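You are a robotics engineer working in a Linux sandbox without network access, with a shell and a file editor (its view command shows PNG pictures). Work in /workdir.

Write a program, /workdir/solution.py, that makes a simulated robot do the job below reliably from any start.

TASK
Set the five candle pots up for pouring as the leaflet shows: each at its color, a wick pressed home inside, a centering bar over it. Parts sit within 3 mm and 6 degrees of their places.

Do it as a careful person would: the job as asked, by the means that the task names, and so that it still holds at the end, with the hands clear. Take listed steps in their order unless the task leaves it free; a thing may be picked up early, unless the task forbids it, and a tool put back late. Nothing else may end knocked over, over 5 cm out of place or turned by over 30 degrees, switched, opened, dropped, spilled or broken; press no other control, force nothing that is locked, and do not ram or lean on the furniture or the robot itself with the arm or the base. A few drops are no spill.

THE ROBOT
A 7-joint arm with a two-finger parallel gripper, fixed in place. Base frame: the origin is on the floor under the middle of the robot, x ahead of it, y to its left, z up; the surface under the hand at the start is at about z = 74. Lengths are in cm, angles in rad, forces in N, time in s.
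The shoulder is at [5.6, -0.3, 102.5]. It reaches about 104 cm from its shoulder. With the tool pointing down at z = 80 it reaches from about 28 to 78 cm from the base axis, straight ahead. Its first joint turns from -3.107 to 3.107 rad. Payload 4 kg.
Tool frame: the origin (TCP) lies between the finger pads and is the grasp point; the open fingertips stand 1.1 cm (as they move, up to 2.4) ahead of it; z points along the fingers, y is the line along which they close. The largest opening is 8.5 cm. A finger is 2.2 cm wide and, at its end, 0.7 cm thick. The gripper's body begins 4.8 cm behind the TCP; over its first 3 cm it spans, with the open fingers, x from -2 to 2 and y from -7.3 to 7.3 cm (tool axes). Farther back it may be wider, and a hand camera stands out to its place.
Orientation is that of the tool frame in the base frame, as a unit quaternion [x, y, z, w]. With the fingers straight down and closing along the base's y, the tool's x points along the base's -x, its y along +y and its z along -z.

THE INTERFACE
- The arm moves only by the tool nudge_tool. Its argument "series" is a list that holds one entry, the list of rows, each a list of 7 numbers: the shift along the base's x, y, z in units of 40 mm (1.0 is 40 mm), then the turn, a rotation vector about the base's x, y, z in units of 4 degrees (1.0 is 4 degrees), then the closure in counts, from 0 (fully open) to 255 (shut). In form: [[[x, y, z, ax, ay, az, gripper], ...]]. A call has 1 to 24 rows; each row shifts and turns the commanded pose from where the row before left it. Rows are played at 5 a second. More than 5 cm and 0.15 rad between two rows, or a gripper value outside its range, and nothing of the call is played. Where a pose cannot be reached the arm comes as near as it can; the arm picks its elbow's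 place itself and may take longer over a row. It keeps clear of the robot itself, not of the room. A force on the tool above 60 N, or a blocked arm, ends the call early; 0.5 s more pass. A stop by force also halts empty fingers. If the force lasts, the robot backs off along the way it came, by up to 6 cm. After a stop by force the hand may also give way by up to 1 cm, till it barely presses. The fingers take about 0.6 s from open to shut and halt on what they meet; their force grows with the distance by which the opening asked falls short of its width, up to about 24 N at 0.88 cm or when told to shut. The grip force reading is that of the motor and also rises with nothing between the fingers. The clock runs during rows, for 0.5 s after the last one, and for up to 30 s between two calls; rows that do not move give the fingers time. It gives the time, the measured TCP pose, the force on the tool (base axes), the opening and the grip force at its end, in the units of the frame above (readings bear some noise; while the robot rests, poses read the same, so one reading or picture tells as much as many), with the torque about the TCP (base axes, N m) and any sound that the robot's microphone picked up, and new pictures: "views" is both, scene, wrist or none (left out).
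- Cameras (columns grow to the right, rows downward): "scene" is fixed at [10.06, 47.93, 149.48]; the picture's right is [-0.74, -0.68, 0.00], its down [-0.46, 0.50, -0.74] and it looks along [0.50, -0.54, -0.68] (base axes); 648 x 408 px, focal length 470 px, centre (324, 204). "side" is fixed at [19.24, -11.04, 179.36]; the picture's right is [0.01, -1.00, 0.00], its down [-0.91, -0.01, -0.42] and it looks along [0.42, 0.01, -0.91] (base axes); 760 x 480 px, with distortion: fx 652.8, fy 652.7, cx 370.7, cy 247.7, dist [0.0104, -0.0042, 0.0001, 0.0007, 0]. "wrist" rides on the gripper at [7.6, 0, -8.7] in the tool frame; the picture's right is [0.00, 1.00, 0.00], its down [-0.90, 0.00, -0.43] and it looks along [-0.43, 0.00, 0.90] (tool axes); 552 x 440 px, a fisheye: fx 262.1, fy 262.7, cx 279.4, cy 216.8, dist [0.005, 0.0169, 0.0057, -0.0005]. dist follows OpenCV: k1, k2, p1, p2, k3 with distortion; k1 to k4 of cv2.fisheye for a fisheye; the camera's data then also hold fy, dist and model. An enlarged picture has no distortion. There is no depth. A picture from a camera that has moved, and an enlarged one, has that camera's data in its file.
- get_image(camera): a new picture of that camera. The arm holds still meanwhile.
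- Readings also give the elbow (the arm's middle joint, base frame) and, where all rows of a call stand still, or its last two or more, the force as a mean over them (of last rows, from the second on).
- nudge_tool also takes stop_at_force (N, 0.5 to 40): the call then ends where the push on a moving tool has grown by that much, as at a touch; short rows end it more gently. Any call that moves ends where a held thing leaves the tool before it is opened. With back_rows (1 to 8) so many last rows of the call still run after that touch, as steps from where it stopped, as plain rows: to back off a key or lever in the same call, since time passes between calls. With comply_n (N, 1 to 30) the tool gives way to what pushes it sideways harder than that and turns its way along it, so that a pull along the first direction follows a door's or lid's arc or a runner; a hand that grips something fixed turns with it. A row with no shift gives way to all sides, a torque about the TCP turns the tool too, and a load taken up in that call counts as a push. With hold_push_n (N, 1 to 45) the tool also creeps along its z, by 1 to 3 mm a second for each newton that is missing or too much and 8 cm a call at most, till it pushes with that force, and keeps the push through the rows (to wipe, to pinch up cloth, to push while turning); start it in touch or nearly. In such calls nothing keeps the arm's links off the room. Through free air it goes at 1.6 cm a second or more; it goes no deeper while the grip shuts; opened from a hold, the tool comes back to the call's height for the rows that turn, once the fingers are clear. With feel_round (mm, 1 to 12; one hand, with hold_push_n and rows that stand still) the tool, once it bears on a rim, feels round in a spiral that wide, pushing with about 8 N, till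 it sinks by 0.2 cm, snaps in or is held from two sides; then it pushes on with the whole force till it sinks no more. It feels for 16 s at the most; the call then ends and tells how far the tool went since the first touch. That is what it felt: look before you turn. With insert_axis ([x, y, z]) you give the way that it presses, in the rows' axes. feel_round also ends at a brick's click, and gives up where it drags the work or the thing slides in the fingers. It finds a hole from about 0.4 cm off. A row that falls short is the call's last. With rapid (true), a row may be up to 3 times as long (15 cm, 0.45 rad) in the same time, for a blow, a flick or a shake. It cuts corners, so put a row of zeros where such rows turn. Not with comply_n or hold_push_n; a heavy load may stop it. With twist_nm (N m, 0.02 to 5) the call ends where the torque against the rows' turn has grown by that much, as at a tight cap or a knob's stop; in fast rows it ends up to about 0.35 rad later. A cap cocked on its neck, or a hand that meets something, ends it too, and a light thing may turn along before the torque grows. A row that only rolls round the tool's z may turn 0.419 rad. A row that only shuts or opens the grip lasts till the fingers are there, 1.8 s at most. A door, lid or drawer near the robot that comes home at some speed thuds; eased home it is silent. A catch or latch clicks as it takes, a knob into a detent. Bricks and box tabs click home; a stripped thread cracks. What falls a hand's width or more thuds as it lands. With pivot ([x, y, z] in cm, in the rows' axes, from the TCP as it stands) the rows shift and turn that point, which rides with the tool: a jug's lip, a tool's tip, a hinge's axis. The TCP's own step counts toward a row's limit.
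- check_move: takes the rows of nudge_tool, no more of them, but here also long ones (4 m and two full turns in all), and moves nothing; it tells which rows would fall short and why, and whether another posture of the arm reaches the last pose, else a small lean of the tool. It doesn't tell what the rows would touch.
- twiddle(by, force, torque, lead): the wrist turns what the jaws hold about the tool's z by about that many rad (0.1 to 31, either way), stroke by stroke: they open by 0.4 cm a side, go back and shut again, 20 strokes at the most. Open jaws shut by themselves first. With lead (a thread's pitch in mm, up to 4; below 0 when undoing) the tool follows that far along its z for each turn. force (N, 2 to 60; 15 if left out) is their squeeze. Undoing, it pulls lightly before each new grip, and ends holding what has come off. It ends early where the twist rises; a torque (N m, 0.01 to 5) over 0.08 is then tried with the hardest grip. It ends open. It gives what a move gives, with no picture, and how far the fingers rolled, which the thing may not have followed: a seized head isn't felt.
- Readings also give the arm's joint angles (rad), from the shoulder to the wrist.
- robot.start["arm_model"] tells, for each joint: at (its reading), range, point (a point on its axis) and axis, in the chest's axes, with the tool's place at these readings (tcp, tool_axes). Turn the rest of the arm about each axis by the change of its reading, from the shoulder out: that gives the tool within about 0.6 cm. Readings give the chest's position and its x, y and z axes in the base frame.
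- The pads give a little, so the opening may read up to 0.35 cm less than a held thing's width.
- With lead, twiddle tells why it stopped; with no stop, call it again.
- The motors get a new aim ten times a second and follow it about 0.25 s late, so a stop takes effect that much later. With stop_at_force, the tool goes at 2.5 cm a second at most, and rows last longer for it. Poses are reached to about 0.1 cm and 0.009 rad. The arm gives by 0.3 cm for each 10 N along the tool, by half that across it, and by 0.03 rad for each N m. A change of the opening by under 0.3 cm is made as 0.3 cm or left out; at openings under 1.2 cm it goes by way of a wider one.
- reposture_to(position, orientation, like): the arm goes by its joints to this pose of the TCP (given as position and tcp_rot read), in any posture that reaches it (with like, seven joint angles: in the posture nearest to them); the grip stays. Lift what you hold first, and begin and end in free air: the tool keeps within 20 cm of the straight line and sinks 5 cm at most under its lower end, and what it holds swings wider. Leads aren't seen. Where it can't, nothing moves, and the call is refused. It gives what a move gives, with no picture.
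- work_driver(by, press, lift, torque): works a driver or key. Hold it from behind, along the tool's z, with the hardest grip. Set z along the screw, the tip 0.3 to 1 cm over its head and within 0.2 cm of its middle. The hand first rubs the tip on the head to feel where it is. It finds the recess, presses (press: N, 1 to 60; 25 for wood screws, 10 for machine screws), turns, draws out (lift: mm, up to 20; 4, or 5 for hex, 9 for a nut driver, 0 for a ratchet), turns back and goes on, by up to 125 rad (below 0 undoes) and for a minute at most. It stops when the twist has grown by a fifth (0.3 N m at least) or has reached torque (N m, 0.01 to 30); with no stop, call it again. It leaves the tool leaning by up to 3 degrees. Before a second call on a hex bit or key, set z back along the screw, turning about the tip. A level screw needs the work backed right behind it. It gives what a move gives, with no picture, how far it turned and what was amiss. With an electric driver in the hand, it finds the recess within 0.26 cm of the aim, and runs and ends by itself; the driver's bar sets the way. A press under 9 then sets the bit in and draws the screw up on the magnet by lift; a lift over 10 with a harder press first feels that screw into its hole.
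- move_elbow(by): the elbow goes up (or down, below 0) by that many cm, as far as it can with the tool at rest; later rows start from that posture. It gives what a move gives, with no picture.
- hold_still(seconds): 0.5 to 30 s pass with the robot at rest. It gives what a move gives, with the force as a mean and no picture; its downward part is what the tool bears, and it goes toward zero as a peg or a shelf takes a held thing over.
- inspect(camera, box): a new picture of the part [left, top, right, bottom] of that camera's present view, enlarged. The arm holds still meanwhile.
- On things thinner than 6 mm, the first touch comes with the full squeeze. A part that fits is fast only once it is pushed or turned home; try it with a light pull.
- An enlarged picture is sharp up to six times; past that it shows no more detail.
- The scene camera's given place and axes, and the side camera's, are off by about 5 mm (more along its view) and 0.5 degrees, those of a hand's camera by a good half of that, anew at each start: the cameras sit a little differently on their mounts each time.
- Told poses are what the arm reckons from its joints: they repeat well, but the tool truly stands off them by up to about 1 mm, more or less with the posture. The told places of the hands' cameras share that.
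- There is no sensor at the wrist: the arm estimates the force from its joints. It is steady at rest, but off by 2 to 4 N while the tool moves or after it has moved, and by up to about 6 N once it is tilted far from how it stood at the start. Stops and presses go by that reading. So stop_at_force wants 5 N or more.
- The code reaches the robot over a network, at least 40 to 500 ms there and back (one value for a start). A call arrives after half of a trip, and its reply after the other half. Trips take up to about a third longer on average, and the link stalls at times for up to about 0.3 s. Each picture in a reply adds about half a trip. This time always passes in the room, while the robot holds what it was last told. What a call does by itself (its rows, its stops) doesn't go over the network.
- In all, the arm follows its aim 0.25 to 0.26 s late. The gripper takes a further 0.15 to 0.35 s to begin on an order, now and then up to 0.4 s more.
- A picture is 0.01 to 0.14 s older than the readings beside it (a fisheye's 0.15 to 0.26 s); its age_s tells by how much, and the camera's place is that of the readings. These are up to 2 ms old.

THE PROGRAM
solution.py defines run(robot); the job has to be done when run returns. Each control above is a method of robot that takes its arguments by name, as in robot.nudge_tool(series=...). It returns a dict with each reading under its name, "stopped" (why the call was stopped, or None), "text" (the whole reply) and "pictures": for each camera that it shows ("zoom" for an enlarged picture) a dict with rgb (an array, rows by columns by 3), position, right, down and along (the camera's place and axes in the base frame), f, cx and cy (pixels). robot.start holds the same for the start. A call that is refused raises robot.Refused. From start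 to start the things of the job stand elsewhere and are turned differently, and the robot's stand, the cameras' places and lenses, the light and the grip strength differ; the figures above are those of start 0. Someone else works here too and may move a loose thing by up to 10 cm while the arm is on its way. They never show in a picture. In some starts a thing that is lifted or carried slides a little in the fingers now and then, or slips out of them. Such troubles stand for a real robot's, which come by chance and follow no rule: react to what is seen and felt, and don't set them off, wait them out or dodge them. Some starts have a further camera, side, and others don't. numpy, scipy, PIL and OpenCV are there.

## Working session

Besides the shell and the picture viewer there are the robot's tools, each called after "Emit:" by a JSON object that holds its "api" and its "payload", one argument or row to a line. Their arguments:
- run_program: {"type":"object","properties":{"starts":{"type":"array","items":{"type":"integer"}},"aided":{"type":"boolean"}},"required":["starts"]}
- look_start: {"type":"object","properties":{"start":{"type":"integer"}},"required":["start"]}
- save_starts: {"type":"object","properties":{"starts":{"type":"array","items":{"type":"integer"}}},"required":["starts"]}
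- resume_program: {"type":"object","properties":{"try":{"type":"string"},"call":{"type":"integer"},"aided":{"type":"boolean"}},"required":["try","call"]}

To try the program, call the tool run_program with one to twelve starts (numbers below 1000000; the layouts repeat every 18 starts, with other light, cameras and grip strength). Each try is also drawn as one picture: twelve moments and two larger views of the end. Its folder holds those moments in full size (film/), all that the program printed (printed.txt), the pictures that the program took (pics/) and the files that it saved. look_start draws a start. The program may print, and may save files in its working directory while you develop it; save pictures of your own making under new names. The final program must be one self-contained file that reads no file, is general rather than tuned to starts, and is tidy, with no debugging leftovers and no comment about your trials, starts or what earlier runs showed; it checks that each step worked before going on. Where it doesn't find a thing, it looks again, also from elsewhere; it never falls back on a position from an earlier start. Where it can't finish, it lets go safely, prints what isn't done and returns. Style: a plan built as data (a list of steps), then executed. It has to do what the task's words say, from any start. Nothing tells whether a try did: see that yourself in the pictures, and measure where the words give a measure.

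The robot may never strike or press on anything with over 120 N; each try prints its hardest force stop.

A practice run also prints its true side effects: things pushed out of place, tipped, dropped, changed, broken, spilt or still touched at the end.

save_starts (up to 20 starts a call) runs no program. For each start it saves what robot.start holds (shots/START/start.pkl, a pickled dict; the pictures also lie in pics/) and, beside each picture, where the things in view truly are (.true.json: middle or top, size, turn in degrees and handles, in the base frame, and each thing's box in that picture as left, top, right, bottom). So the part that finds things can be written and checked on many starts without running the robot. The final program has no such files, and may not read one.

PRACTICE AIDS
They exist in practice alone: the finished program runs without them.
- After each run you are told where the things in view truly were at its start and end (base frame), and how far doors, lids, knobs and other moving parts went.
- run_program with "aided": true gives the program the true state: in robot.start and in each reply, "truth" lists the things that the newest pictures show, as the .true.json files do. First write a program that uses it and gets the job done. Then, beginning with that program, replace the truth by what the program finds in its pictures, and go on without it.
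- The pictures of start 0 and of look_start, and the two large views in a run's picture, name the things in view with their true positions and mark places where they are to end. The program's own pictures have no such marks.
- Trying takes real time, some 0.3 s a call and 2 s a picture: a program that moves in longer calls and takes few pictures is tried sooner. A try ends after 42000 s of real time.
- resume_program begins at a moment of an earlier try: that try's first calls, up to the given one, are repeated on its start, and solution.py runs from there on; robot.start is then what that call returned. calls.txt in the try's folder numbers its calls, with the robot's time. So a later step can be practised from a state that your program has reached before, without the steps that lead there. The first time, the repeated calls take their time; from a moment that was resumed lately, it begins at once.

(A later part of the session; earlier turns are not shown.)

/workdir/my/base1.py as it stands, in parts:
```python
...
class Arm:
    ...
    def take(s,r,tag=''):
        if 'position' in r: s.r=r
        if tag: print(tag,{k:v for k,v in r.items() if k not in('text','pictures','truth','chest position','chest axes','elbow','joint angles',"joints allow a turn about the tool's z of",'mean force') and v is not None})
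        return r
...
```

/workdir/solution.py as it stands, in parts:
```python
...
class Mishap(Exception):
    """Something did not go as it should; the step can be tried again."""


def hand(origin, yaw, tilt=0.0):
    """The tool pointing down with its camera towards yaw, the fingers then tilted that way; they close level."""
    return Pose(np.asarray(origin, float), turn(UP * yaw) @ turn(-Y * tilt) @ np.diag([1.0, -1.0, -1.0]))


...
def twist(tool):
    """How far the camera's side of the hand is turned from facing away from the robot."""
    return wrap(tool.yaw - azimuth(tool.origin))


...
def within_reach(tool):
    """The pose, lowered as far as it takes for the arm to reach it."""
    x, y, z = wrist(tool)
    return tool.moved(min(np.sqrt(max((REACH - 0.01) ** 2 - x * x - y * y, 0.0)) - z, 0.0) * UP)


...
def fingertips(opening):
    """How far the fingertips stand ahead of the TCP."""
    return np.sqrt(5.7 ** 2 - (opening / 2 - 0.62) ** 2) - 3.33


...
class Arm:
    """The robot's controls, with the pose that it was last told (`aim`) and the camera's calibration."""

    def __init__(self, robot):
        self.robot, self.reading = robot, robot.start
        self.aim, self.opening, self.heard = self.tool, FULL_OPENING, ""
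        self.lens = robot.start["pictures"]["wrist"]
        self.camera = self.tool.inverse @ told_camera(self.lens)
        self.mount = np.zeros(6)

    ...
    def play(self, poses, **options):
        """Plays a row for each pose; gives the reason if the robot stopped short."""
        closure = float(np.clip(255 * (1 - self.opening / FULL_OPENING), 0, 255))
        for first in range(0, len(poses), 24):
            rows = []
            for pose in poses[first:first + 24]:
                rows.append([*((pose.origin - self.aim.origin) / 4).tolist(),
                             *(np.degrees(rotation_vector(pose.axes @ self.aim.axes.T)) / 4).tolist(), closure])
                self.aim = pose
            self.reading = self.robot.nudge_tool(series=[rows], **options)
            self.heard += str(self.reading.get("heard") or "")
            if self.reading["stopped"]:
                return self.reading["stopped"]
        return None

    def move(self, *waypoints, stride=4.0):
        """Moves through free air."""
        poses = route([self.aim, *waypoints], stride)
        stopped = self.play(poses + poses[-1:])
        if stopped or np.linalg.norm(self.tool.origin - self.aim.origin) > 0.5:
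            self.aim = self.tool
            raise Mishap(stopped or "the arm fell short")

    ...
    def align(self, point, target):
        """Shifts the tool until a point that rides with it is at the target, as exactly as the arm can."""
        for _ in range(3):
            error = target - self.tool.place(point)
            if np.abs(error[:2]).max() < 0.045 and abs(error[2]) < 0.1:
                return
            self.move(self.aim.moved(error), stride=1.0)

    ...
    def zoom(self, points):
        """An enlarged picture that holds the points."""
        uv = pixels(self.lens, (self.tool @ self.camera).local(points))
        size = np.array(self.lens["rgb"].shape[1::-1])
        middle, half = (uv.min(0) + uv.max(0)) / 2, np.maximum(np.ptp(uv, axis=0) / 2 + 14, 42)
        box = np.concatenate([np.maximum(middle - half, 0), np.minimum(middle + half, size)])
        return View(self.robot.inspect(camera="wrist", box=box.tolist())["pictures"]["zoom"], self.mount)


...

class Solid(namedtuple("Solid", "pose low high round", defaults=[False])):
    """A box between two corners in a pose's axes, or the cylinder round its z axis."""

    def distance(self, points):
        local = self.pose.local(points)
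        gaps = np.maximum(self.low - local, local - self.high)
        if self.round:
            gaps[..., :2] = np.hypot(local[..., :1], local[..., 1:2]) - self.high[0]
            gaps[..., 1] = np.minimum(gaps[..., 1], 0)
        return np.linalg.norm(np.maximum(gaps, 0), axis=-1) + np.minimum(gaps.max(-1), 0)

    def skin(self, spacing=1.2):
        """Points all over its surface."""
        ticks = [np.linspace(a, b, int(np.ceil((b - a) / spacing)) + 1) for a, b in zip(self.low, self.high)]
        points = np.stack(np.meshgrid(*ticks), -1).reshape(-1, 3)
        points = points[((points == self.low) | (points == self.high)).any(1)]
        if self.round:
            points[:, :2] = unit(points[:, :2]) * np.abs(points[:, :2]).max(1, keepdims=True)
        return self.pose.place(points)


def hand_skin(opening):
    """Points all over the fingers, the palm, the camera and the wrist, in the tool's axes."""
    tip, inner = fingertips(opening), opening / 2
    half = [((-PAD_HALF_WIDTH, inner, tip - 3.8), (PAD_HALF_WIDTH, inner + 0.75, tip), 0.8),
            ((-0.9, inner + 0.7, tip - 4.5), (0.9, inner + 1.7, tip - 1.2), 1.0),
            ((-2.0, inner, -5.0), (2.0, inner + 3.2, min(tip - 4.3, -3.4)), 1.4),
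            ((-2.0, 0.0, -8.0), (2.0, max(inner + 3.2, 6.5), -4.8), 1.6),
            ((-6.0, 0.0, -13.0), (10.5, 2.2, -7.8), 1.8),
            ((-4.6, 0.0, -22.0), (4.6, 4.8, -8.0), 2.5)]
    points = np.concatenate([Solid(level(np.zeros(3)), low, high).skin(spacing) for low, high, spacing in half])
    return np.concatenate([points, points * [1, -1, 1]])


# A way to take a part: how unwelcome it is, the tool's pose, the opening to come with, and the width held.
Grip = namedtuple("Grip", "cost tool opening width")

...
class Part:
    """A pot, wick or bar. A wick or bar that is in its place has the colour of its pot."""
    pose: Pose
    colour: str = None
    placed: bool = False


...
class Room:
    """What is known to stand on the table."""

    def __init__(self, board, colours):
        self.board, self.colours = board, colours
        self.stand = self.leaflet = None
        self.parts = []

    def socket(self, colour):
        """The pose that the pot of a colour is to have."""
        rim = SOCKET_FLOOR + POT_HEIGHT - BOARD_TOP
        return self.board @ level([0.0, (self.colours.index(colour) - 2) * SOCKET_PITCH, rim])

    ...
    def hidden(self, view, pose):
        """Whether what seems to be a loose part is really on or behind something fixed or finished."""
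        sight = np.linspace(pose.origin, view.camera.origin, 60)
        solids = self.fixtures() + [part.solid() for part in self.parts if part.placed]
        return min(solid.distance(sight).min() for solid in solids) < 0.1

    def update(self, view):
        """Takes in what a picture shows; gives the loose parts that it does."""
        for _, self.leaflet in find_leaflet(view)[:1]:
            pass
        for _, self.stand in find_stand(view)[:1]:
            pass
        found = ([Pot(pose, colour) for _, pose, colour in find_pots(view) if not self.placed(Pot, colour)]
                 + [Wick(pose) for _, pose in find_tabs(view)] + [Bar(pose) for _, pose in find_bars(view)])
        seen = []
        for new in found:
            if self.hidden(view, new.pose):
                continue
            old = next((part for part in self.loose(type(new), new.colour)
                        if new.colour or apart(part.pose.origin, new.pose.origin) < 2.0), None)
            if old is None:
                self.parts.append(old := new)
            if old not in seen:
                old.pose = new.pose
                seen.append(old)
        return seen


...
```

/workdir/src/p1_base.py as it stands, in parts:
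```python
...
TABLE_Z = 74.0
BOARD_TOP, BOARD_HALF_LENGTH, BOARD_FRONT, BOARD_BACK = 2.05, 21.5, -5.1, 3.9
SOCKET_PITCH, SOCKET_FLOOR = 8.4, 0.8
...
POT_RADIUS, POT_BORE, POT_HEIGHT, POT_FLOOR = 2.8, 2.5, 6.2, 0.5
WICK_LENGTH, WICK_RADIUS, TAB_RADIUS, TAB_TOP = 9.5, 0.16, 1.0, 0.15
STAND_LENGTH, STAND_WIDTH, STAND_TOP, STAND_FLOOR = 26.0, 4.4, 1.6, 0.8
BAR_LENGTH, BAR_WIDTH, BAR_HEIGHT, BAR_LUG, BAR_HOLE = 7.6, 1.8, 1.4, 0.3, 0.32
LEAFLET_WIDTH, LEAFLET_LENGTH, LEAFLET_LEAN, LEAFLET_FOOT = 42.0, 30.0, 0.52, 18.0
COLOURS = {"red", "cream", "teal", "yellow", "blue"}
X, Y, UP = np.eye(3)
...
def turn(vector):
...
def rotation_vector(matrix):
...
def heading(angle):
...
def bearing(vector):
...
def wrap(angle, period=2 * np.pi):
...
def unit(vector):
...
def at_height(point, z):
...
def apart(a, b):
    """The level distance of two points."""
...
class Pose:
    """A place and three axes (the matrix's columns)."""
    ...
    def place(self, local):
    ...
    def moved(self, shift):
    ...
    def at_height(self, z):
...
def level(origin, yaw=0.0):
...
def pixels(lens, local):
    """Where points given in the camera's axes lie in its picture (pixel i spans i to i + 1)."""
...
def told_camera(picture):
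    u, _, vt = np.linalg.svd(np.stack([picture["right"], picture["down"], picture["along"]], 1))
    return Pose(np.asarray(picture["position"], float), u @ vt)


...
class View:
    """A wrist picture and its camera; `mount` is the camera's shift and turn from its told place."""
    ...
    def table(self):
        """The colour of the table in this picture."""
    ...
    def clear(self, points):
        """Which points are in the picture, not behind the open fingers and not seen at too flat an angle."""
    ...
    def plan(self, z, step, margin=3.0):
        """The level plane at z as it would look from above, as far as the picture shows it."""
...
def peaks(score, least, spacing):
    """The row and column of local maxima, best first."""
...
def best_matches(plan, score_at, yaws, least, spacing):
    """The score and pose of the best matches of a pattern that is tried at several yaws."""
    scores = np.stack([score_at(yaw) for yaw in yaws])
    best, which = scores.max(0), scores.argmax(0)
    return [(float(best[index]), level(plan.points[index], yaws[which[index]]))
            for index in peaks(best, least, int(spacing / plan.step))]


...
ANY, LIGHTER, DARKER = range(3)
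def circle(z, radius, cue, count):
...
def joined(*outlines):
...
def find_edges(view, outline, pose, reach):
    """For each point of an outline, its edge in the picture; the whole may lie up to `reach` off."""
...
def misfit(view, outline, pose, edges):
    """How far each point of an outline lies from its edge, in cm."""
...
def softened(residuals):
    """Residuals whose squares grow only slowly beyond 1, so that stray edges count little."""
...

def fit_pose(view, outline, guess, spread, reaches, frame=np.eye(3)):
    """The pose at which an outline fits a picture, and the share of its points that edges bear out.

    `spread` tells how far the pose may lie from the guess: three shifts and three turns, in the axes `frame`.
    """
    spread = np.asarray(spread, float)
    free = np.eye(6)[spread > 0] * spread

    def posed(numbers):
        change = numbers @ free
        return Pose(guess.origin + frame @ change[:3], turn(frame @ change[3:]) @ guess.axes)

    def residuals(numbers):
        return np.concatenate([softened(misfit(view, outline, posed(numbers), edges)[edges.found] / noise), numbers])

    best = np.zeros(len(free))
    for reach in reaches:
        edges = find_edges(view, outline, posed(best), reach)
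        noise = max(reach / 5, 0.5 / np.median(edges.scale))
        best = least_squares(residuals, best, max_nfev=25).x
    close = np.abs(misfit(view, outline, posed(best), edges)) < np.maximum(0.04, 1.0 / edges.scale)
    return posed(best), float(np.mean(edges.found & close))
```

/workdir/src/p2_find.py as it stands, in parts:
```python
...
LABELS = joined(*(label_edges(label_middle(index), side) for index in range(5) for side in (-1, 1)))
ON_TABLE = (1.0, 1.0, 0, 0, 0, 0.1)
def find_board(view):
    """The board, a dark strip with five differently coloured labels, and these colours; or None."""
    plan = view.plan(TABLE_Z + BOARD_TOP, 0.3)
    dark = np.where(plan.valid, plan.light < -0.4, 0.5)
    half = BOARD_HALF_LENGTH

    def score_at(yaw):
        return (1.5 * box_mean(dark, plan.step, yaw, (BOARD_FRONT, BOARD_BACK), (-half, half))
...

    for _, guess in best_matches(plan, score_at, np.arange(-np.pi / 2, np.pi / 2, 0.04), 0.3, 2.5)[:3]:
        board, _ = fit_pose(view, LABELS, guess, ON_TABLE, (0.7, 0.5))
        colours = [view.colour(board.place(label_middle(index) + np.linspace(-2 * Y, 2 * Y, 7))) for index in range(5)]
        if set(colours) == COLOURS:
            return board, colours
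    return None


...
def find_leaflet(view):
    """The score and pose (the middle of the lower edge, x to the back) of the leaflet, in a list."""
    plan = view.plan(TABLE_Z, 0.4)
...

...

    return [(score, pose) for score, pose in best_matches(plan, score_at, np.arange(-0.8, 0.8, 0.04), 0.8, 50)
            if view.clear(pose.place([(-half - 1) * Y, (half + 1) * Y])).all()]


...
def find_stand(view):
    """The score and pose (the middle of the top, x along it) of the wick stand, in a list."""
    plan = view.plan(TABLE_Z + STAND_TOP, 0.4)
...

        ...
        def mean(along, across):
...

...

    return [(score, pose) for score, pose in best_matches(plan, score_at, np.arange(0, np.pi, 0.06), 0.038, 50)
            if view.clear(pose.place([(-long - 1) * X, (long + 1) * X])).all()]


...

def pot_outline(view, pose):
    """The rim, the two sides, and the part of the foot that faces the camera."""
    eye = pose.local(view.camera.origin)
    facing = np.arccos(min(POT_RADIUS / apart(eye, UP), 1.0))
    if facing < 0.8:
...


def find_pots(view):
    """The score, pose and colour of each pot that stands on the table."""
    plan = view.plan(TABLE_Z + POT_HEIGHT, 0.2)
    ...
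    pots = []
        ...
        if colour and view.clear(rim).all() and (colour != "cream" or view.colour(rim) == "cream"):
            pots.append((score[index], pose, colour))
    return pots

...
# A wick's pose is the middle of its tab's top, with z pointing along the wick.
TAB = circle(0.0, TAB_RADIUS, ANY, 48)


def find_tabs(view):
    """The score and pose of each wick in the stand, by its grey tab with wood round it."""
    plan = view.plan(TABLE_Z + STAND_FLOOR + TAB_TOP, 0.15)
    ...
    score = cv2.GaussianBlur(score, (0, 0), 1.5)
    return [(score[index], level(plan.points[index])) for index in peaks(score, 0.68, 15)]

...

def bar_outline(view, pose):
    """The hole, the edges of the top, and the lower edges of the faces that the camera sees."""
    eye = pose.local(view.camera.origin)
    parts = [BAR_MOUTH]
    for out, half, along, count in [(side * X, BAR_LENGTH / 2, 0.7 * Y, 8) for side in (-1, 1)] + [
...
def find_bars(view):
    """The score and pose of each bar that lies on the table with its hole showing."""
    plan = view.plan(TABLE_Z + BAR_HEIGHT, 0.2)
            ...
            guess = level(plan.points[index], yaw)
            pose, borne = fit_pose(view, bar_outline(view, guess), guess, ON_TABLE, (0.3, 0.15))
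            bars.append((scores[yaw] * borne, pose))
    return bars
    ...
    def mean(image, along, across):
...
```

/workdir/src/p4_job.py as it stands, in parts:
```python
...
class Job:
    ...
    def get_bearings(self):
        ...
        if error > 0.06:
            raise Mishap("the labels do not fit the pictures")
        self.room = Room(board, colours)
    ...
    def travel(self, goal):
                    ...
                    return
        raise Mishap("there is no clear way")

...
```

```bash
cd /workdir && mkdir -p my/old2 && cp src/*.py my/old2/ && cat > src/p3_arm.py <<'E'


# ---------------------------------------------------------------- the arm

SHOULDER, UPPER_ARM, FOREARM, WRIST_TO_TCP = np.array([6.0, 0.0, 102.5]), 42.08, 31.43, 30.95
REACH, WRIST_BEND, FULL_OPENING, PAD_HALF_WIDTH = 72.2, 1.95, 8.53, 1.1
HAND_CORNERS = np.array([[10.5, 0, -7.8], [-6.0, 0, -7.8], [2.0, 0, -3.4], [-2.0, 0, -3.4]])


class Mishap(Exception):
    """Something did not go as it should; the step can be tried again."""


def hand(origin, yaw, tilt=0.0):
    """The tool pointing down with its camera towards yaw, the fingers then tilted that way; they close level."""
    return Pose(np.asarray(origin, float), turn(UP * yaw) @ turn(-Y * tilt) @ np.diag([1.0, -1.0, -1.0]))


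def azimuth(point):
    return bearing(point - SHOULDER)


def twist(tool):
    """How far the camera's side of the hand is turned from facing away from the robot."""
    return wrap(tool.yaw - azimuth(tool.origin))


def wrist(tool):
    return tool.place(-WRIST_TO_TCP * UP) - SHOULDER


def posture(tool):
    """The joint angles, elbow up; those of the wrist hold for a tool that points down."""
    reach = wrist(tool)
    elbow = np.arccos((reach @ reach - UPPER_ARM ** 2 - FOREARM ** 2) / (2 * UPPER_ARM * FOREARM))
    lift = (np.arctan2(np.hypot(*reach[:2]), reach[2])
            - np.arctan2(FOREARM * np.sin(elbow), UPPER_ARM + FOREARM * np.cos(elbow)))
    return [float(angle) for angle in (bearing(reach), lift, 0, elbow, 0, np.pi - lift - elbow, twist(tool))]


def clears_table(tool):
    return tool.place(HAND_CORNERS)[:, 2].min() > TABLE_Z + 0.6


def reachable(tool):
    if not (30.0 < np.linalg.norm(wrist(tool)) < REACH and clears_table(tool)):
        return False
    swing, lift, _, elbow, *_ = posture(tool)
    forearm = heading(swing) * np.sin(lift + elbow) + UP * np.cos(lift + elbow)
    return forearm @ tool.axes[:, 2] > np.cos(WRIST_BEND)


def within_reach(tool):
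    """The pose, lowered as far as it takes for the arm to reach it."""
    x, y, z = wrist(tool)
    highest = np.sqrt(max((REACH - 0.01) ** 2 - x * x - y * y, 0.0))
    return tool.moved(min(highest - z, 0.0) * UP)


def fingertips(opening):
    """How far the fingertips stand ahead of the TCP."""
    return np.sqrt(5.7 ** 2 - (opening / 2 - 0.62) ** 2) - 3.33


def turning(start, end):
    """The swing about the vertical that keeps the wrist within its range, and the rest of the turn."""
    swing = twist(end) + azimuth(end.origin) - twist(start) - azimuth(start.origin)
    return swing, rotation_vector(turn(-UP * swing) @ end.axes @ start.axes.T)


def blend(start, end, share):
    swing, rest = turning(start, end)
    return Pose(start.origin + share * (end.origin - start.origin),
                turn(UP * swing * share) @ turn(rest * share) @ start.axes)


def paced(waypoints, stride):
    """Poses along straight lines through the waypoints, at most a stride apart and slow at both ends."""
    legs = list(zip(waypoints, waypoints[1:]))
    marks = np.cumsum([0.0] + [max(np.linalg.norm(end.origin - start.origin) / stride,
                                   sum(map(np.linalg.norm, turning(start, end))) / 0.13, 1e-6) for start, end in legs])
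    shares = np.linspace(0, 1, int(np.ceil(1.5 * marks[-1])) + 1)[1:]
    spots = np.interp(shares ** 2 * (3 - 2 * shares) * marks[-1], marks, np.arange(len(marks))) * (1 - 1e-9)
    return [blend(*legs[int(spot)], spot % 1) for spot in spots]


class Arm:
    """The robot's controls, with the pose that it was last told (`aim`) and the camera's calibration."""

    def __init__(self, robot):
        self.robot, self.reading = robot, robot.start
        self.aim, self.opening, self.heard = self.tool, FULL_OPENING, ""
        self.lens = robot.start["pictures"]["wrist"]
        self.camera_on_tool = self.tool.inverse @ told_camera(self.lens)
        self.mount = np.zeros(6)

    @property
    def tool(self):
        return Pose(np.array(self.reading["position"], float), Rotation.from_quat(self.reading["tcp_rot"]).as_matrix())

    @property
    def width(self):
        return self.reading["width"]

    @property
    def contorted(self):
        _, _, upper_arm_roll, _, forearm_roll, *_ = self.reading["joint angles"]
        return max(abs(upper_arm_roll), abs(forearm_roll)) > 1.2

    def take_posture(self, tool):
        self.reading = self.robot.reposture_to(position=tool.origin.tolist(), like=posture(tool),
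                                               orientation=Rotation.from_matrix(tool.axes).as_quat().tolist())
        self.aim = self.tool if self.reading["stopped"] else tool

    def play(self, poses, **options):
        """Plays a row for each pose; gives the reason if the robot stopped short."""
        closure = float(np.clip(255 * (1 - self.opening / FULL_OPENING), 0, 255))
        for first in range(0, len(poses), 24):
            rows, last = [], self.aim
            for pose in poses[first:first + 24]:
                rows.append([*((pose.origin - last.origin) / 4).tolist(),
                             *(np.degrees(rotation_vector(pose.axes @ last.axes.T)) / 4).tolist(), closure])
                last = pose
            self.reading, self.aim = self.robot.nudge_tool(series=[rows], **options), last
            self.heard += str(self.reading.get("heard") or "")
            if self.reading["stopped"]:
                return self.reading["stopped"]
        return None

    def move(self, *legs, stride=4.0):
        """Moves through free air, pausing after each leg; a leg is a pose or a list of poses."""
        poses = [self.aim]
        for leg in legs:
            poses += paced([poses[-1], *(leg if isinstance(leg, list) else [leg])], stride)
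        stopped = self.play(poses[1:] + poses[-1:])
        error = self.tool.inverse @ self.aim
        if stopped or np.linalg.norm(error.origin) > 0.5 or np.linalg.norm(rotation_vector(error.axes)) > 0.06:
            self.aim = self.tool
            raise Mishap(stopped or "the arm fell short")

    def rise(self, height):
        self.move(within_reach(self.aim.moved(height * UP)), stride=2.0)

    def lower(self, z, stride, force):
        """Goes straight down to z, or until the tool meets that much force."""
        heights = np.linspace(self.aim.origin[2], z, int(abs(self.aim.origin[2] - z) / stride) + 2)[1:]
        stopped = self.play([self.aim.at_height(height) for height in heights], stop_at_force=force)
        if stopped:
            self.aim = self.aim.at_height(self.tool.origin[2])
            if "force" not in stopped:
                raise Mishap(stopped)

    def feel_down(self, radius, force):
        """Feels round for a hole under what the fingers hold, and pushes it in."""
        self.play([self.aim] * 3, hold_push_n=force, feel_round=10 * radius, insert_axis=[0, 0, -1])
        self.aim = Pose(self.tool.origin - force / 33 * UP, self.aim.axes)

    def align(self, point, target):
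        """Shifts the tool until a point that rides with it is at the target, as exactly as the arm can."""
        for _ in range(2):
            error = target - self.tool.place(point)
            if np.abs(error[:2]).max() > 0.05 or abs(error[2]) > 0.15:
                self.move(self.aim.moved(error), stride=1.0)

    def grip(self, opening):
        self.opening = opening
        self.play([self.aim] * 2)

    def view(self):
        return View(self.robot.get_image(camera="wrist")["pictures"]["wrist"], self.mount)

    def zoom(self, points):
        """An enlarged picture that holds the points."""
        uv = pixels(self.lens, (self.tool @ self.camera_on_tool).local(points))
        size = np.array(self.lens["rgb"].shape[1::-1])
        uv = np.clip(uv, 0, size)
        middle, half = (uv.min(0) + uv.max(0)) / 2, np.maximum(np.ptp(uv, axis=0) / 2 + 14, 42)
        box = np.concatenate([np.maximum(middle - half, 0), np.minimum(middle + half, size)])
        return View(self.robot.inspect(camera="wrist", box=box.tolist())["pictures"]["zoom"], self.mount)


# ---------------------------------------------------------------- keeping clear of things

class Solid(namedtuple("Solid", "pose low high round", defaults=[False])):
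    """A box between two corners in a pose's axes, or the cylinder round its z axis."""

    @property
    def middle(self):
        return self.pose.place(np.add(self.low, self.high) / 2)

    def distance(self, points):
        local = self.pose.local(points)
        gaps = np.maximum(self.low - local, local - self.high)
        if self.round:
            gaps[..., :2] = np.hypot(local[..., :1], local[..., 1:2]) - self.high[0]
            gaps[..., 1] = np.minimum(gaps[..., 1], 0)
        return np.linalg.norm(np.maximum(gaps, 0), axis=-1) + np.minimum(gaps.max(-1), 0)

    def skin(self, spacing=1.0):
        """Points all over its surface."""
        ticks = [np.linspace(a, b, int(np.ceil((b - a) / spacing)) + 1) for a, b in zip(self.low, self.high)]
        points = np.stack(np.meshgrid(*ticks), -1).reshape(-1, 3)
        points = points[((points == self.low) | (points == self.high)).any(1)]
        if self.round:
            points[:, :2] = unit(points[:, :2]) * np.abs(points[:, :2]).max(1, keepdims=True)
        return self.pose.place(points)


def hand_skin(opening):
    """Points all over the fingers, the palm, the camera and the wrist, in the tool's axes."""
    tip, inner = fingertips(opening), opening / 2
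    half = [((-PAD_HALF_WIDTH, inner, tip - 3.8), (PAD_HALF_WIDTH, inner + 0.75, tip), 0.8),
            ((-0.9, inner + 0.7, tip - 4.5), (0.9, inner + 1.7, tip - 1.2), 1.0),
            ((-2.0, inner, -5.0), (2.0, inner + 3.2, min(tip - 4.3, -3.4)), 1.4),
            ((-2.0, 0.0, -8.0), (2.0, max(inner + 3.2, 6.5), -4.8), 1.6),
            ((-6.0, 0.0, -13.0), (10.5, 2.2, -7.8), 1.8),
            ((-4.6, 0.0, -36.0), (4.6, 4.8, -8.0), 2.5)]
    points = np.concatenate([Solid(level(np.zeros(3)), low, high).skin(spacing) for low, high, spacing in half])
    return np.concatenate([points, points * [1, -1, 1]])


def clearance(solids, points):
    return min(solid.distance(points).min() for solid in solids)


class Relief:
    """How high things stand within a finger's width of each spot of the table."""
    step, corner, shape = 0.5, np.array([-20.0, -110.0]), (300, 440)

    def __init__(self, solids):
        points = np.concatenate([solid.skin() for solid in solids])
        heights = np.full(self.shape, TABLE_Z, np.float32)
        np.maximum.at(heights, self.cells(points), points[:, 2])
        self.heights = cv2.dilate(heights, cv2.getStructuringElement(cv2.MORPH_ELLIPSE, (7, 7)))

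    def cells(self, points):
        return tuple(np.clip((points[..., axis] - self.corner[axis]) / self.step, 0, self.shape[axis] - 1).astype(int)
                     for axis in (0, 1))

    def under(self, points):
        return self.heights[self.cells(points)]


def tracks(start, goal, shares):
    """Level lines between two points: the straight one, and those by way of a lane across the table."""
    start, goal = at_height(start, 0), at_height(goal, 0)
    lines = [[start, goal]] + [[start, *([x, start[1] + share * (goal[1] - start[1]), 0] for share in lane), goal]
                               for x in np.arange(41.0, 85.0, 3.0) for lane in ((0, 1), (0, 0.5), (0.5, 1), (0.5,))]
    for corners in map(np.array, lines):
        marks = np.append(0, np.cumsum(np.linalg.norm(np.diff(corners, axis=0), axis=1) + 1e-6))
        yield marks[-1], np.stack([np.interp(shares * marks[-1], marks, values) for values in corners.T], 1)


def find_way(start, goal, skin, relief, headroom, cruise, loaded):
    """Poses from above the start to above the goal, at which the skin passes everything with that headroom.

    Where the arm reaches, the skin also stays above the height `cruise`. Short ways are preferred, and with
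    a load those that run low over the bare table.
    """
    shares = np.linspace(0, 1, 40)
    turns = [blend(start, goal, share).axes for share in shares]
    offsets = np.stack([skin @ axes.T for axes in turns]).astype(np.float32)
    cruising = cruise - offsets[..., 2].min(1)
    ways = []
    for length, track in tracks(start.origin, goal.origin, shares):
        least = (relief.under(track[:, None].astype(np.float32) + offsets) - offsets[..., 2]).max(1)
        least = ndimage.maximum_filter1d(least, 3)
        wanted = np.maximum(least + headroom, cruising)
        wanted[[0, -1]] = np.maximum(wanted[[0, -1]], [start.origin[2], goal.origin[2]])
        heights = (wanted - 1.2 * length * np.abs(shares[:, None] - shares)).max(1)
        risk = np.mean(0.25 * (heights - heights.min()) + 3.0 * (relief.under(track) > TABLE_Z + 0.1))
        ways.append((length * (1 + loaded * risk) + 2 * heights.max(), track + heights[:, None] * UP, least))
    for _, track, least in sorted(ways, key=lambda way: way[0]):
        way = [within_reach(Pose(origin, axes)) for origin, axes in zip(track, turns)]
        if all(reachable(pose) and pose.origin[2] > z + 0.5 * headroom for pose, z in zip(way, least)):
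            return way
    raise Mishap("there is no clear way")
E
cat > src/p4_room.py <<'E'


# ---------------------------------------------------------------- the parts

# A place to hold a part by: how unwelcome it is, a point of the part and how far behind the fingertips it is
# to lie, the hand's yaw, the opening to come with, and the width held.
Hold = namedtuple("Hold", "cost point depth yaw opening width")
Grip = namedtuple("Grip", "cost tool opening width")


@dataclass(eq=False)
class Part:
    """A pot, wick or bar. A wick or bar that is in its place has the colour of its pot."""
    pose: Pose
    colour: str = None
    placed: bool = False

    def solid(self, pose=None):
        return Solid(pose or self.pose, *self.shape)

    def stands_on_table(self):
        return self.pose.lean < 0.07 and abs(self.pose.origin[2] + self.shape[0][2] - TABLE_Z) < 0.25

    def fit(self, views, guess, spread, reach, frame=np.eye(3)):
        sights = [(view, self.outline(guess.local(view.camera.origin))) for view in views]
        return fit_pose(sights, guess, spread, (reach, reach / 2, 0.12, 0.06), frame)

    def yaws(self):
        """The hand's yaws, with their costs, at which the fingers close across the axis of a round part."""
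        if self.pose.lean < 0.1:
            return [(0.15 * abs(side), azimuth(self.pose.origin) + side) for side in np.arange(-1.5, 1.6, 0.25)]
        return [(0.0, bearing(self.pose.axes[:, 2]) + side) for side in (0.0, np.pi)]

    def grips(self):
        """The ways to take it that the arm can reach; those that let it be stood upright cost least."""
        floor = max(self.solid().skin()[:, 2].min(), TABLE_Z) + 0.1 + self.underside * (self.pose.lean < 0.1)
        for hold in self.holds():
            tip = fingertips(hold.width)
            for tilt in np.arange(-0.8 if self.pose.lean > 0.1 else 0.0, 1.0, 0.05):
                tool = hand(hold.point, hold.yaw, tilt) @ level((hold.depth - tip) * UP)
                lift = max(floor - tool.place([[side * PAD_HALF_WIDTH, 0, tip] for side in (-1, 1)])[:, 2].min(), 0)
                tool = tool.moved(lift * UP)
                if abs(twist(tool)) < 2.4 and reachable(tool) and reachable(tool.moved(self.lift * UP)):
                    cost = abs(tilt)
                    if self.pose.lean > 0.1:
                        lean, resting = self.rest(self.seized(tool, hold.width))
                        cost = abs(lean) + max(cost, np.pi - resting.lean) + 0.5 * lift
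                    yield Grip(hold.cost + cost + 0.1 * abs(twist(tool)), tool, hold.opening, hold.width)

    def seized(self, tool, width):
        """Its pose in the tool's axes, once the fingers have centred and squared it."""
        held = tool.inverse @ self.pose
        x, _, z = held.axes[:, 2]
        axes = turn(Y * np.arctan2(x, z)) @ turn(UP * (np.pi / 2 if width == BAR_LENGTH else np.pi))
        return Pose(held.origin * [1, 0, 1], axes)

    def rest(self, held):
        """The least lean with which it can be put down as it is held, and the tool's pose for that at the origin."""
        x, _, z = held.axes[:, 2]
        options = []
        for lean in (0.0, np.pi / 2, -np.pi / 2, np.pi):
            tilt = wrap(np.arctan2(x, -z) - lean)
            tool = hand(np.zeros(3), 0.0, tilt)
            solid = self.solid(tool @ held)
            tool = tool.moved(TABLE_Z * UP - at_height(solid.middle, solid.skin(3.0)[:, 2].min()))
            if abs(tilt) < 1.25 and clears_table(tool):
                return lean, tool
            options.append((abs(tilt), lean, tool))
        return min(options, key=lambda option: option[0])[1:]


class Pot(Part):
    name, look_from, lift, headroom, underside = "pot", 13.0, 9.0, 2.0, 0.0
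    shape = (-POT_RADIUS, -POT_RADIUS, -POT_HEIGHT), (POT_RADIUS, POT_RADIUS, 0.0), True
    outline = staticmethod(pot_outline)

    def holds(self):
        point = self.pose.place((-1.3 if self.pose.lean < 0.1 else -2.0) * UP)
        return [Hold(cost + extra, point, 1.9, yaw, opening, 2 * POT_RADIUS)
                for cost, yaw in self.yaws() for extra, opening in ((0.0, 7.2), (0.4, 6.4))]


class Wick(Part):
    name, look_from, lift, headroom, underside = "wick", 15.0, 7.5, 3.2, 0.0
    shape = (-TAB_RADIUS, -TAB_RADIUS, -TAB_TOP), (TAB_RADIUS, TAB_RADIUS, WICK_LENGTH - TAB_TOP), True
    outline = staticmethod(wick_outline)

    def holds(self):
        spots = ((0.0, 6.2), (0.5, 7.8)) if self.pose.lean < 0.1 else ((0.0, 3.2), (0.0, 4.7), (0.1, 6.2), (0.3, 8.2))
        return [Hold(cost + extra, self.pose.place(height * UP), 0.5, yaw, 2.5, 2 * WICK_RADIUS)
                for cost, yaw in self.yaws() for extra, height in spots]


class Bar(Part):
    name, look_from, lift, headroom, underside = "bar", 11.0, 6.0, 2.0, BAR_LUG
    shape = (-BAR_LENGTH / 2, -BAR_WIDTH / 2, -BAR_HEIGHT), (BAR_LENGTH / 2, BAR_WIDTH / 2, 0.0), False
    outline = staticmethod(bar_outline)

    def holds(self):
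        """Across it, in the middle or beside it; or by its ends, to bring it nearer or to roll it over."""
        ways = []
        if abs(self.pose.axes[2, 1]) < 0.35:
            ways += [(cost, along, 1.0, 0.0, opening, BAR_WIDTH) for cost, along, opening in
                     ((0.0, 0.0, 3.6), (0.3, 0.0, 2.7), (0.5, 1.2, 2.7), (0.5, -1.2, 2.7))]
        if abs(self.pose.axes[2, 0]) < 0.2:
            ways = ways * (self.pose.lean < 1.0) + [(0.75, 0.0, 0.4, np.pi / 2, FULL_OPENING, BAR_LENGTH)]
        return [Hold(cost, self.pose.place([along, 0, -0.55]), depth, self.pose.yaw + swing + side, opening, width)
                for cost, along, depth, swing, opening, width in ways for side in (0.0, np.pi)]


# ---------------------------------------------------------------- the room

class Room:
    """What is known to stand on the table."""

    def __init__(self, board, colours):
        self.board, self.colours = board, colours
        self.stand = self.leaflet = None
        self.parts = []

    def socket(self, colour):
        """The pose that the pot of a colour is to have."""
        rim = SOCKET_FLOOR + POT_HEIGHT - BOARD_TOP
        return self.board @ level([0.0, (self.colours.index(colour) - 2) * SOCKET_PITCH, rim])

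    def loose(self, kind, colour=None):
        return [part for part in self.parts
                if isinstance(part, kind) and not part.placed and colour in (None, part.colour)]

    def placed(self, kind, colour):
        return next((part for part in self.parts
                     if isinstance(part, kind) and part.placed and part.colour == colour), None)

    def tall_things_known(self):
        return all(sum(isinstance(part, kind) for part in self.parts) >= len(COLOURS) for kind in (Pot, Wick))

    def board_solid(self):
        return Solid(self.board, (BOARD_FRONT, -BOARD_HALF_LENGTH, -BOARD_TOP), (BOARD_BACK, BOARD_HALF_LENGTH, 0.0))

    def leaflet_solids(self):
        if not self.leaflet:
            return []
        half, sheet = LEAFLET_WIDTH / 2, self.leaflet @ Pose(np.zeros(3), turn(Y * LEAFLET_LEAN))
        return [Solid(sheet, (-0.3, -half, 0.0), (1.5, half, LEAFLET_LENGTH)),
                Solid(self.leaflet, (0.0, -half, 0.0), (LEAFLET_FOOT, half, 0.5))]

    def stand_solids(self):
        long, wide = STAND_LENGTH / 2, STAND_WIDTH / 2
        return [Solid(self.stand, (-long, -wide, -STAND_TOP), (long, wide, 0.0))] if self.stand else []

    def solids(self, but=None):
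        return [self.board_solid(), *self.leaflet_solids(), *self.stand_solids(),
                *(part.solid() for part in self.parts if part is not but)]

    def hidden(self, view, pose):
        """Whether what seems to be a loose part is really on or behind something fixed or finished."""
        solids = [self.board_solid(), *self.leaflet_solids(), *(part.solid() for part in self.parts if part.placed)]
        return clearance(solids, np.linspace(pose.origin, view.camera.origin, 60)) < 0.1

    def grounded(self, view, tab):
        """A tab that is not in the stand lies farther along the line of sight, on the table."""
        if not self.stand or clearance(self.stand_solids(), tab.origin) < 0.5:
            return tab
        sight = tab.origin - view.camera.origin
        return tab.moved(sight * STAND_FLOOR / -sight[2])

    def update(self, view):
        """Takes in what a picture shows; gives the loose parts that it does."""
        self.leaflet = find_leaflet(view) or self.leaflet
        self.stand = find_stand(view) or self.stand
        found = ([Pot(pose, colour) for pose, colour in find_pots(view) if not self.placed(Pot, colour)]
                 + [Wick(self.grounded(view, pose)) for pose in find_tabs(view)]
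                 + [Bar(pose) for pose in find_bars(view)])
        seen = []
        for new in found:
            if self.hidden(view, new.pose):
                continue
            old = next((part for part in self.loose(type(new), new.colour)
                        if new.colour or apart(part.pose.origin, new.pose.origin) < 2.0), None)
            if old is None:
                self.parts.append(old := new)
            if old not in seen:
                old.pose = new.pose
                seen.append(old)
        return seen
E
rm src/p4_job.py
python - <<'E'
p='/workdir/src/p1_base.py'; s=open(p).read()
i=s.index('def fit_pose(')
s=s[:i]+'''def fit_pose(sights, guess, spread, reaches, frame=np.eye(3)):
    """The pose at which outlines fit their pictures, and which of their points the edges there bear out.

    `sights` pairs each view with its outline. `spread` tells how far the pose may lie from the guess: three
    shifts and three turns, in the axes `frame`. Each of `reaches` is a round of looking for edges.
    """
    spread = np.asarray(spread, float)
    free = np.eye(6)[spread > 0] * spread

    def posed(numbers):
        change = numbers @ free
        return Pose(guess.origin + frame @ change[:3], turn(frame @ change[3:]) @ guess.axes)

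    def misfits(numbers):
        pose = posed(numbers)
        return np.concatenate([misfit(*sight, pose, edges) for sight, edges in zip(sights, all_edges)])

    best = np.zeros(len(free))
    for reach in reaches:
        all_edges = [find_edges(*sight, posed(best), reach) for sight in sights]
        _, _, scale, found = joined(*all_edges)
        noise = max(reach / 5, 0.5 / np.median(scale))
        best = least_squares(lambda numbers: np.append(softened(misfits(numbers)[found] / noise), numbers),
                             best, max_nfev=25).x
    return posed(best), found & (np.abs(misfits(best)) < np.maximum(0.04, 1.0 / scale))
'''
open(p,'w').write(s)
p='/workdir/src/p2_find.py'; s=open(p).read()
s=s.replace("fit_pose(view, LABELS, guess,","fit_pose([(view, LABELS)], guess,")
s=s.replace('''"""The score and pose (the middle of the lower edge, x to the back) of the leaflet, in a list."""''','''"""The leaflet's pose (the middle of its lower edge, x to the back), or None."""''')
s=s.replace('''    return [(score, pose) for score, pose in best_matches(plan, score_at, np.arange(-0.8, 0.8, 0.04), 0.8, 50)
            if view.clear(pose.place([(-half - 1) * Y, (half + 1) * Y])).all()]''','''    return next((pose for pose in best_matches(plan, score_at, np.arange(-0.8, 0.8, 0.04), 0.8, 50)
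                 if view.clear(pose.place([(-half - 1) * Y, (half + 1) * Y])).all()), None)''')
s=s.replace('''"""The score and pose (the middle of the top, x along it) of the wick stand, in a list."""''','''"""The wick stand's pose (the middle of its top, x along it), or None."""''')
s=s.replace('''    return [(score, pose) for score, pose in best_matches(plan, score_at, np.arange(0, np.pi, 0.06), 0.038, 50)
            if view.clear(pose.place([(-long - 1) * X, (long + 1) * X])).all()]''','''    return next((pose for pose in best_matches(plan, score_at, np.arange(0, np.pi, 0.06), 0.038, 50)
                 if view.clear(pose.place([(-long - 1) * X, (long + 1) * X])).all()), None)''')
s=s.replace("for _, guess in best_matches(","for guess in best_matches(")
s=s.replace('''def pot_outline(view, pose):
    """The rim, the two sides, and the part of the foot that faces the camera."""
    eye = pose.local(view.camera.origin)
''','''def pot_outline(eye):
    """The rim, the two sides, and the part of the foot that faces the camera."""
''')
s=s.replace('"""The score, pose and colour of each pot that stands on the table."""','"""The pose and colour of each pot that stands on the table."""').replace("pots.append((score[index], pose, colour))","pots.append((pose, colour))")
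s=s.replace('''TAB = circle(0.0, TAB_RADIUS, ANY, 48)
''','''
def wick_outline(eye):
    return circle(0.0, TAB_RADIUS, ANY, 48)
''')
s=s.replace('"""The score and pose of each wick in the stand, by','"""The pose of each wick in the stand, by').replace("return [(score[index], level(plan.points[index])) for index in peaks(score, 0.68, 15)]","return [level(plan.points[index]) for index in peaks(score, 0.68, 15)]")
s=s.replace('''def bar_outline(view, pose):''','''def bar_outline(eye):''').replace('''camera sees."""
    eye = pose.local(view.camera.origin)
''','''camera sees."""
''')
s=s.replace('"""The score and pose of each bar','"""The pose of each bar').replace('''            pose, borne = fit_pose(view, bar_outline(view, guess), guess, ON_TABLE, (0.3, 0.15))
            bars.append((scores[yaw] * borne, pose))''','''            outline = bar_outline(guess.local(view.camera.origin))
            bars.append(fit_pose([(view, outline)], guess, ON_TABLE, (0.3, 0.15))[0])''')
open(p,'w').write(s)
p='/workdir/src/p1_base.py'; s=open(p).read()
s=s.replace('''    """The score and pose of the best matches''','''    """The poses of the best matches''').replace('''    return [(float(best[index]), level(plan.points[index], yaws[which[index]]))
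            for index in peaks(best, least, int(spacing / plan.step))]''','''    return [level(plan.points[index], yaws[which[index]]) for index in peaks(best, least, int(spacing / plan.step))]''')
open(p,'w').write(s)
E
```

```text
(no output)
```

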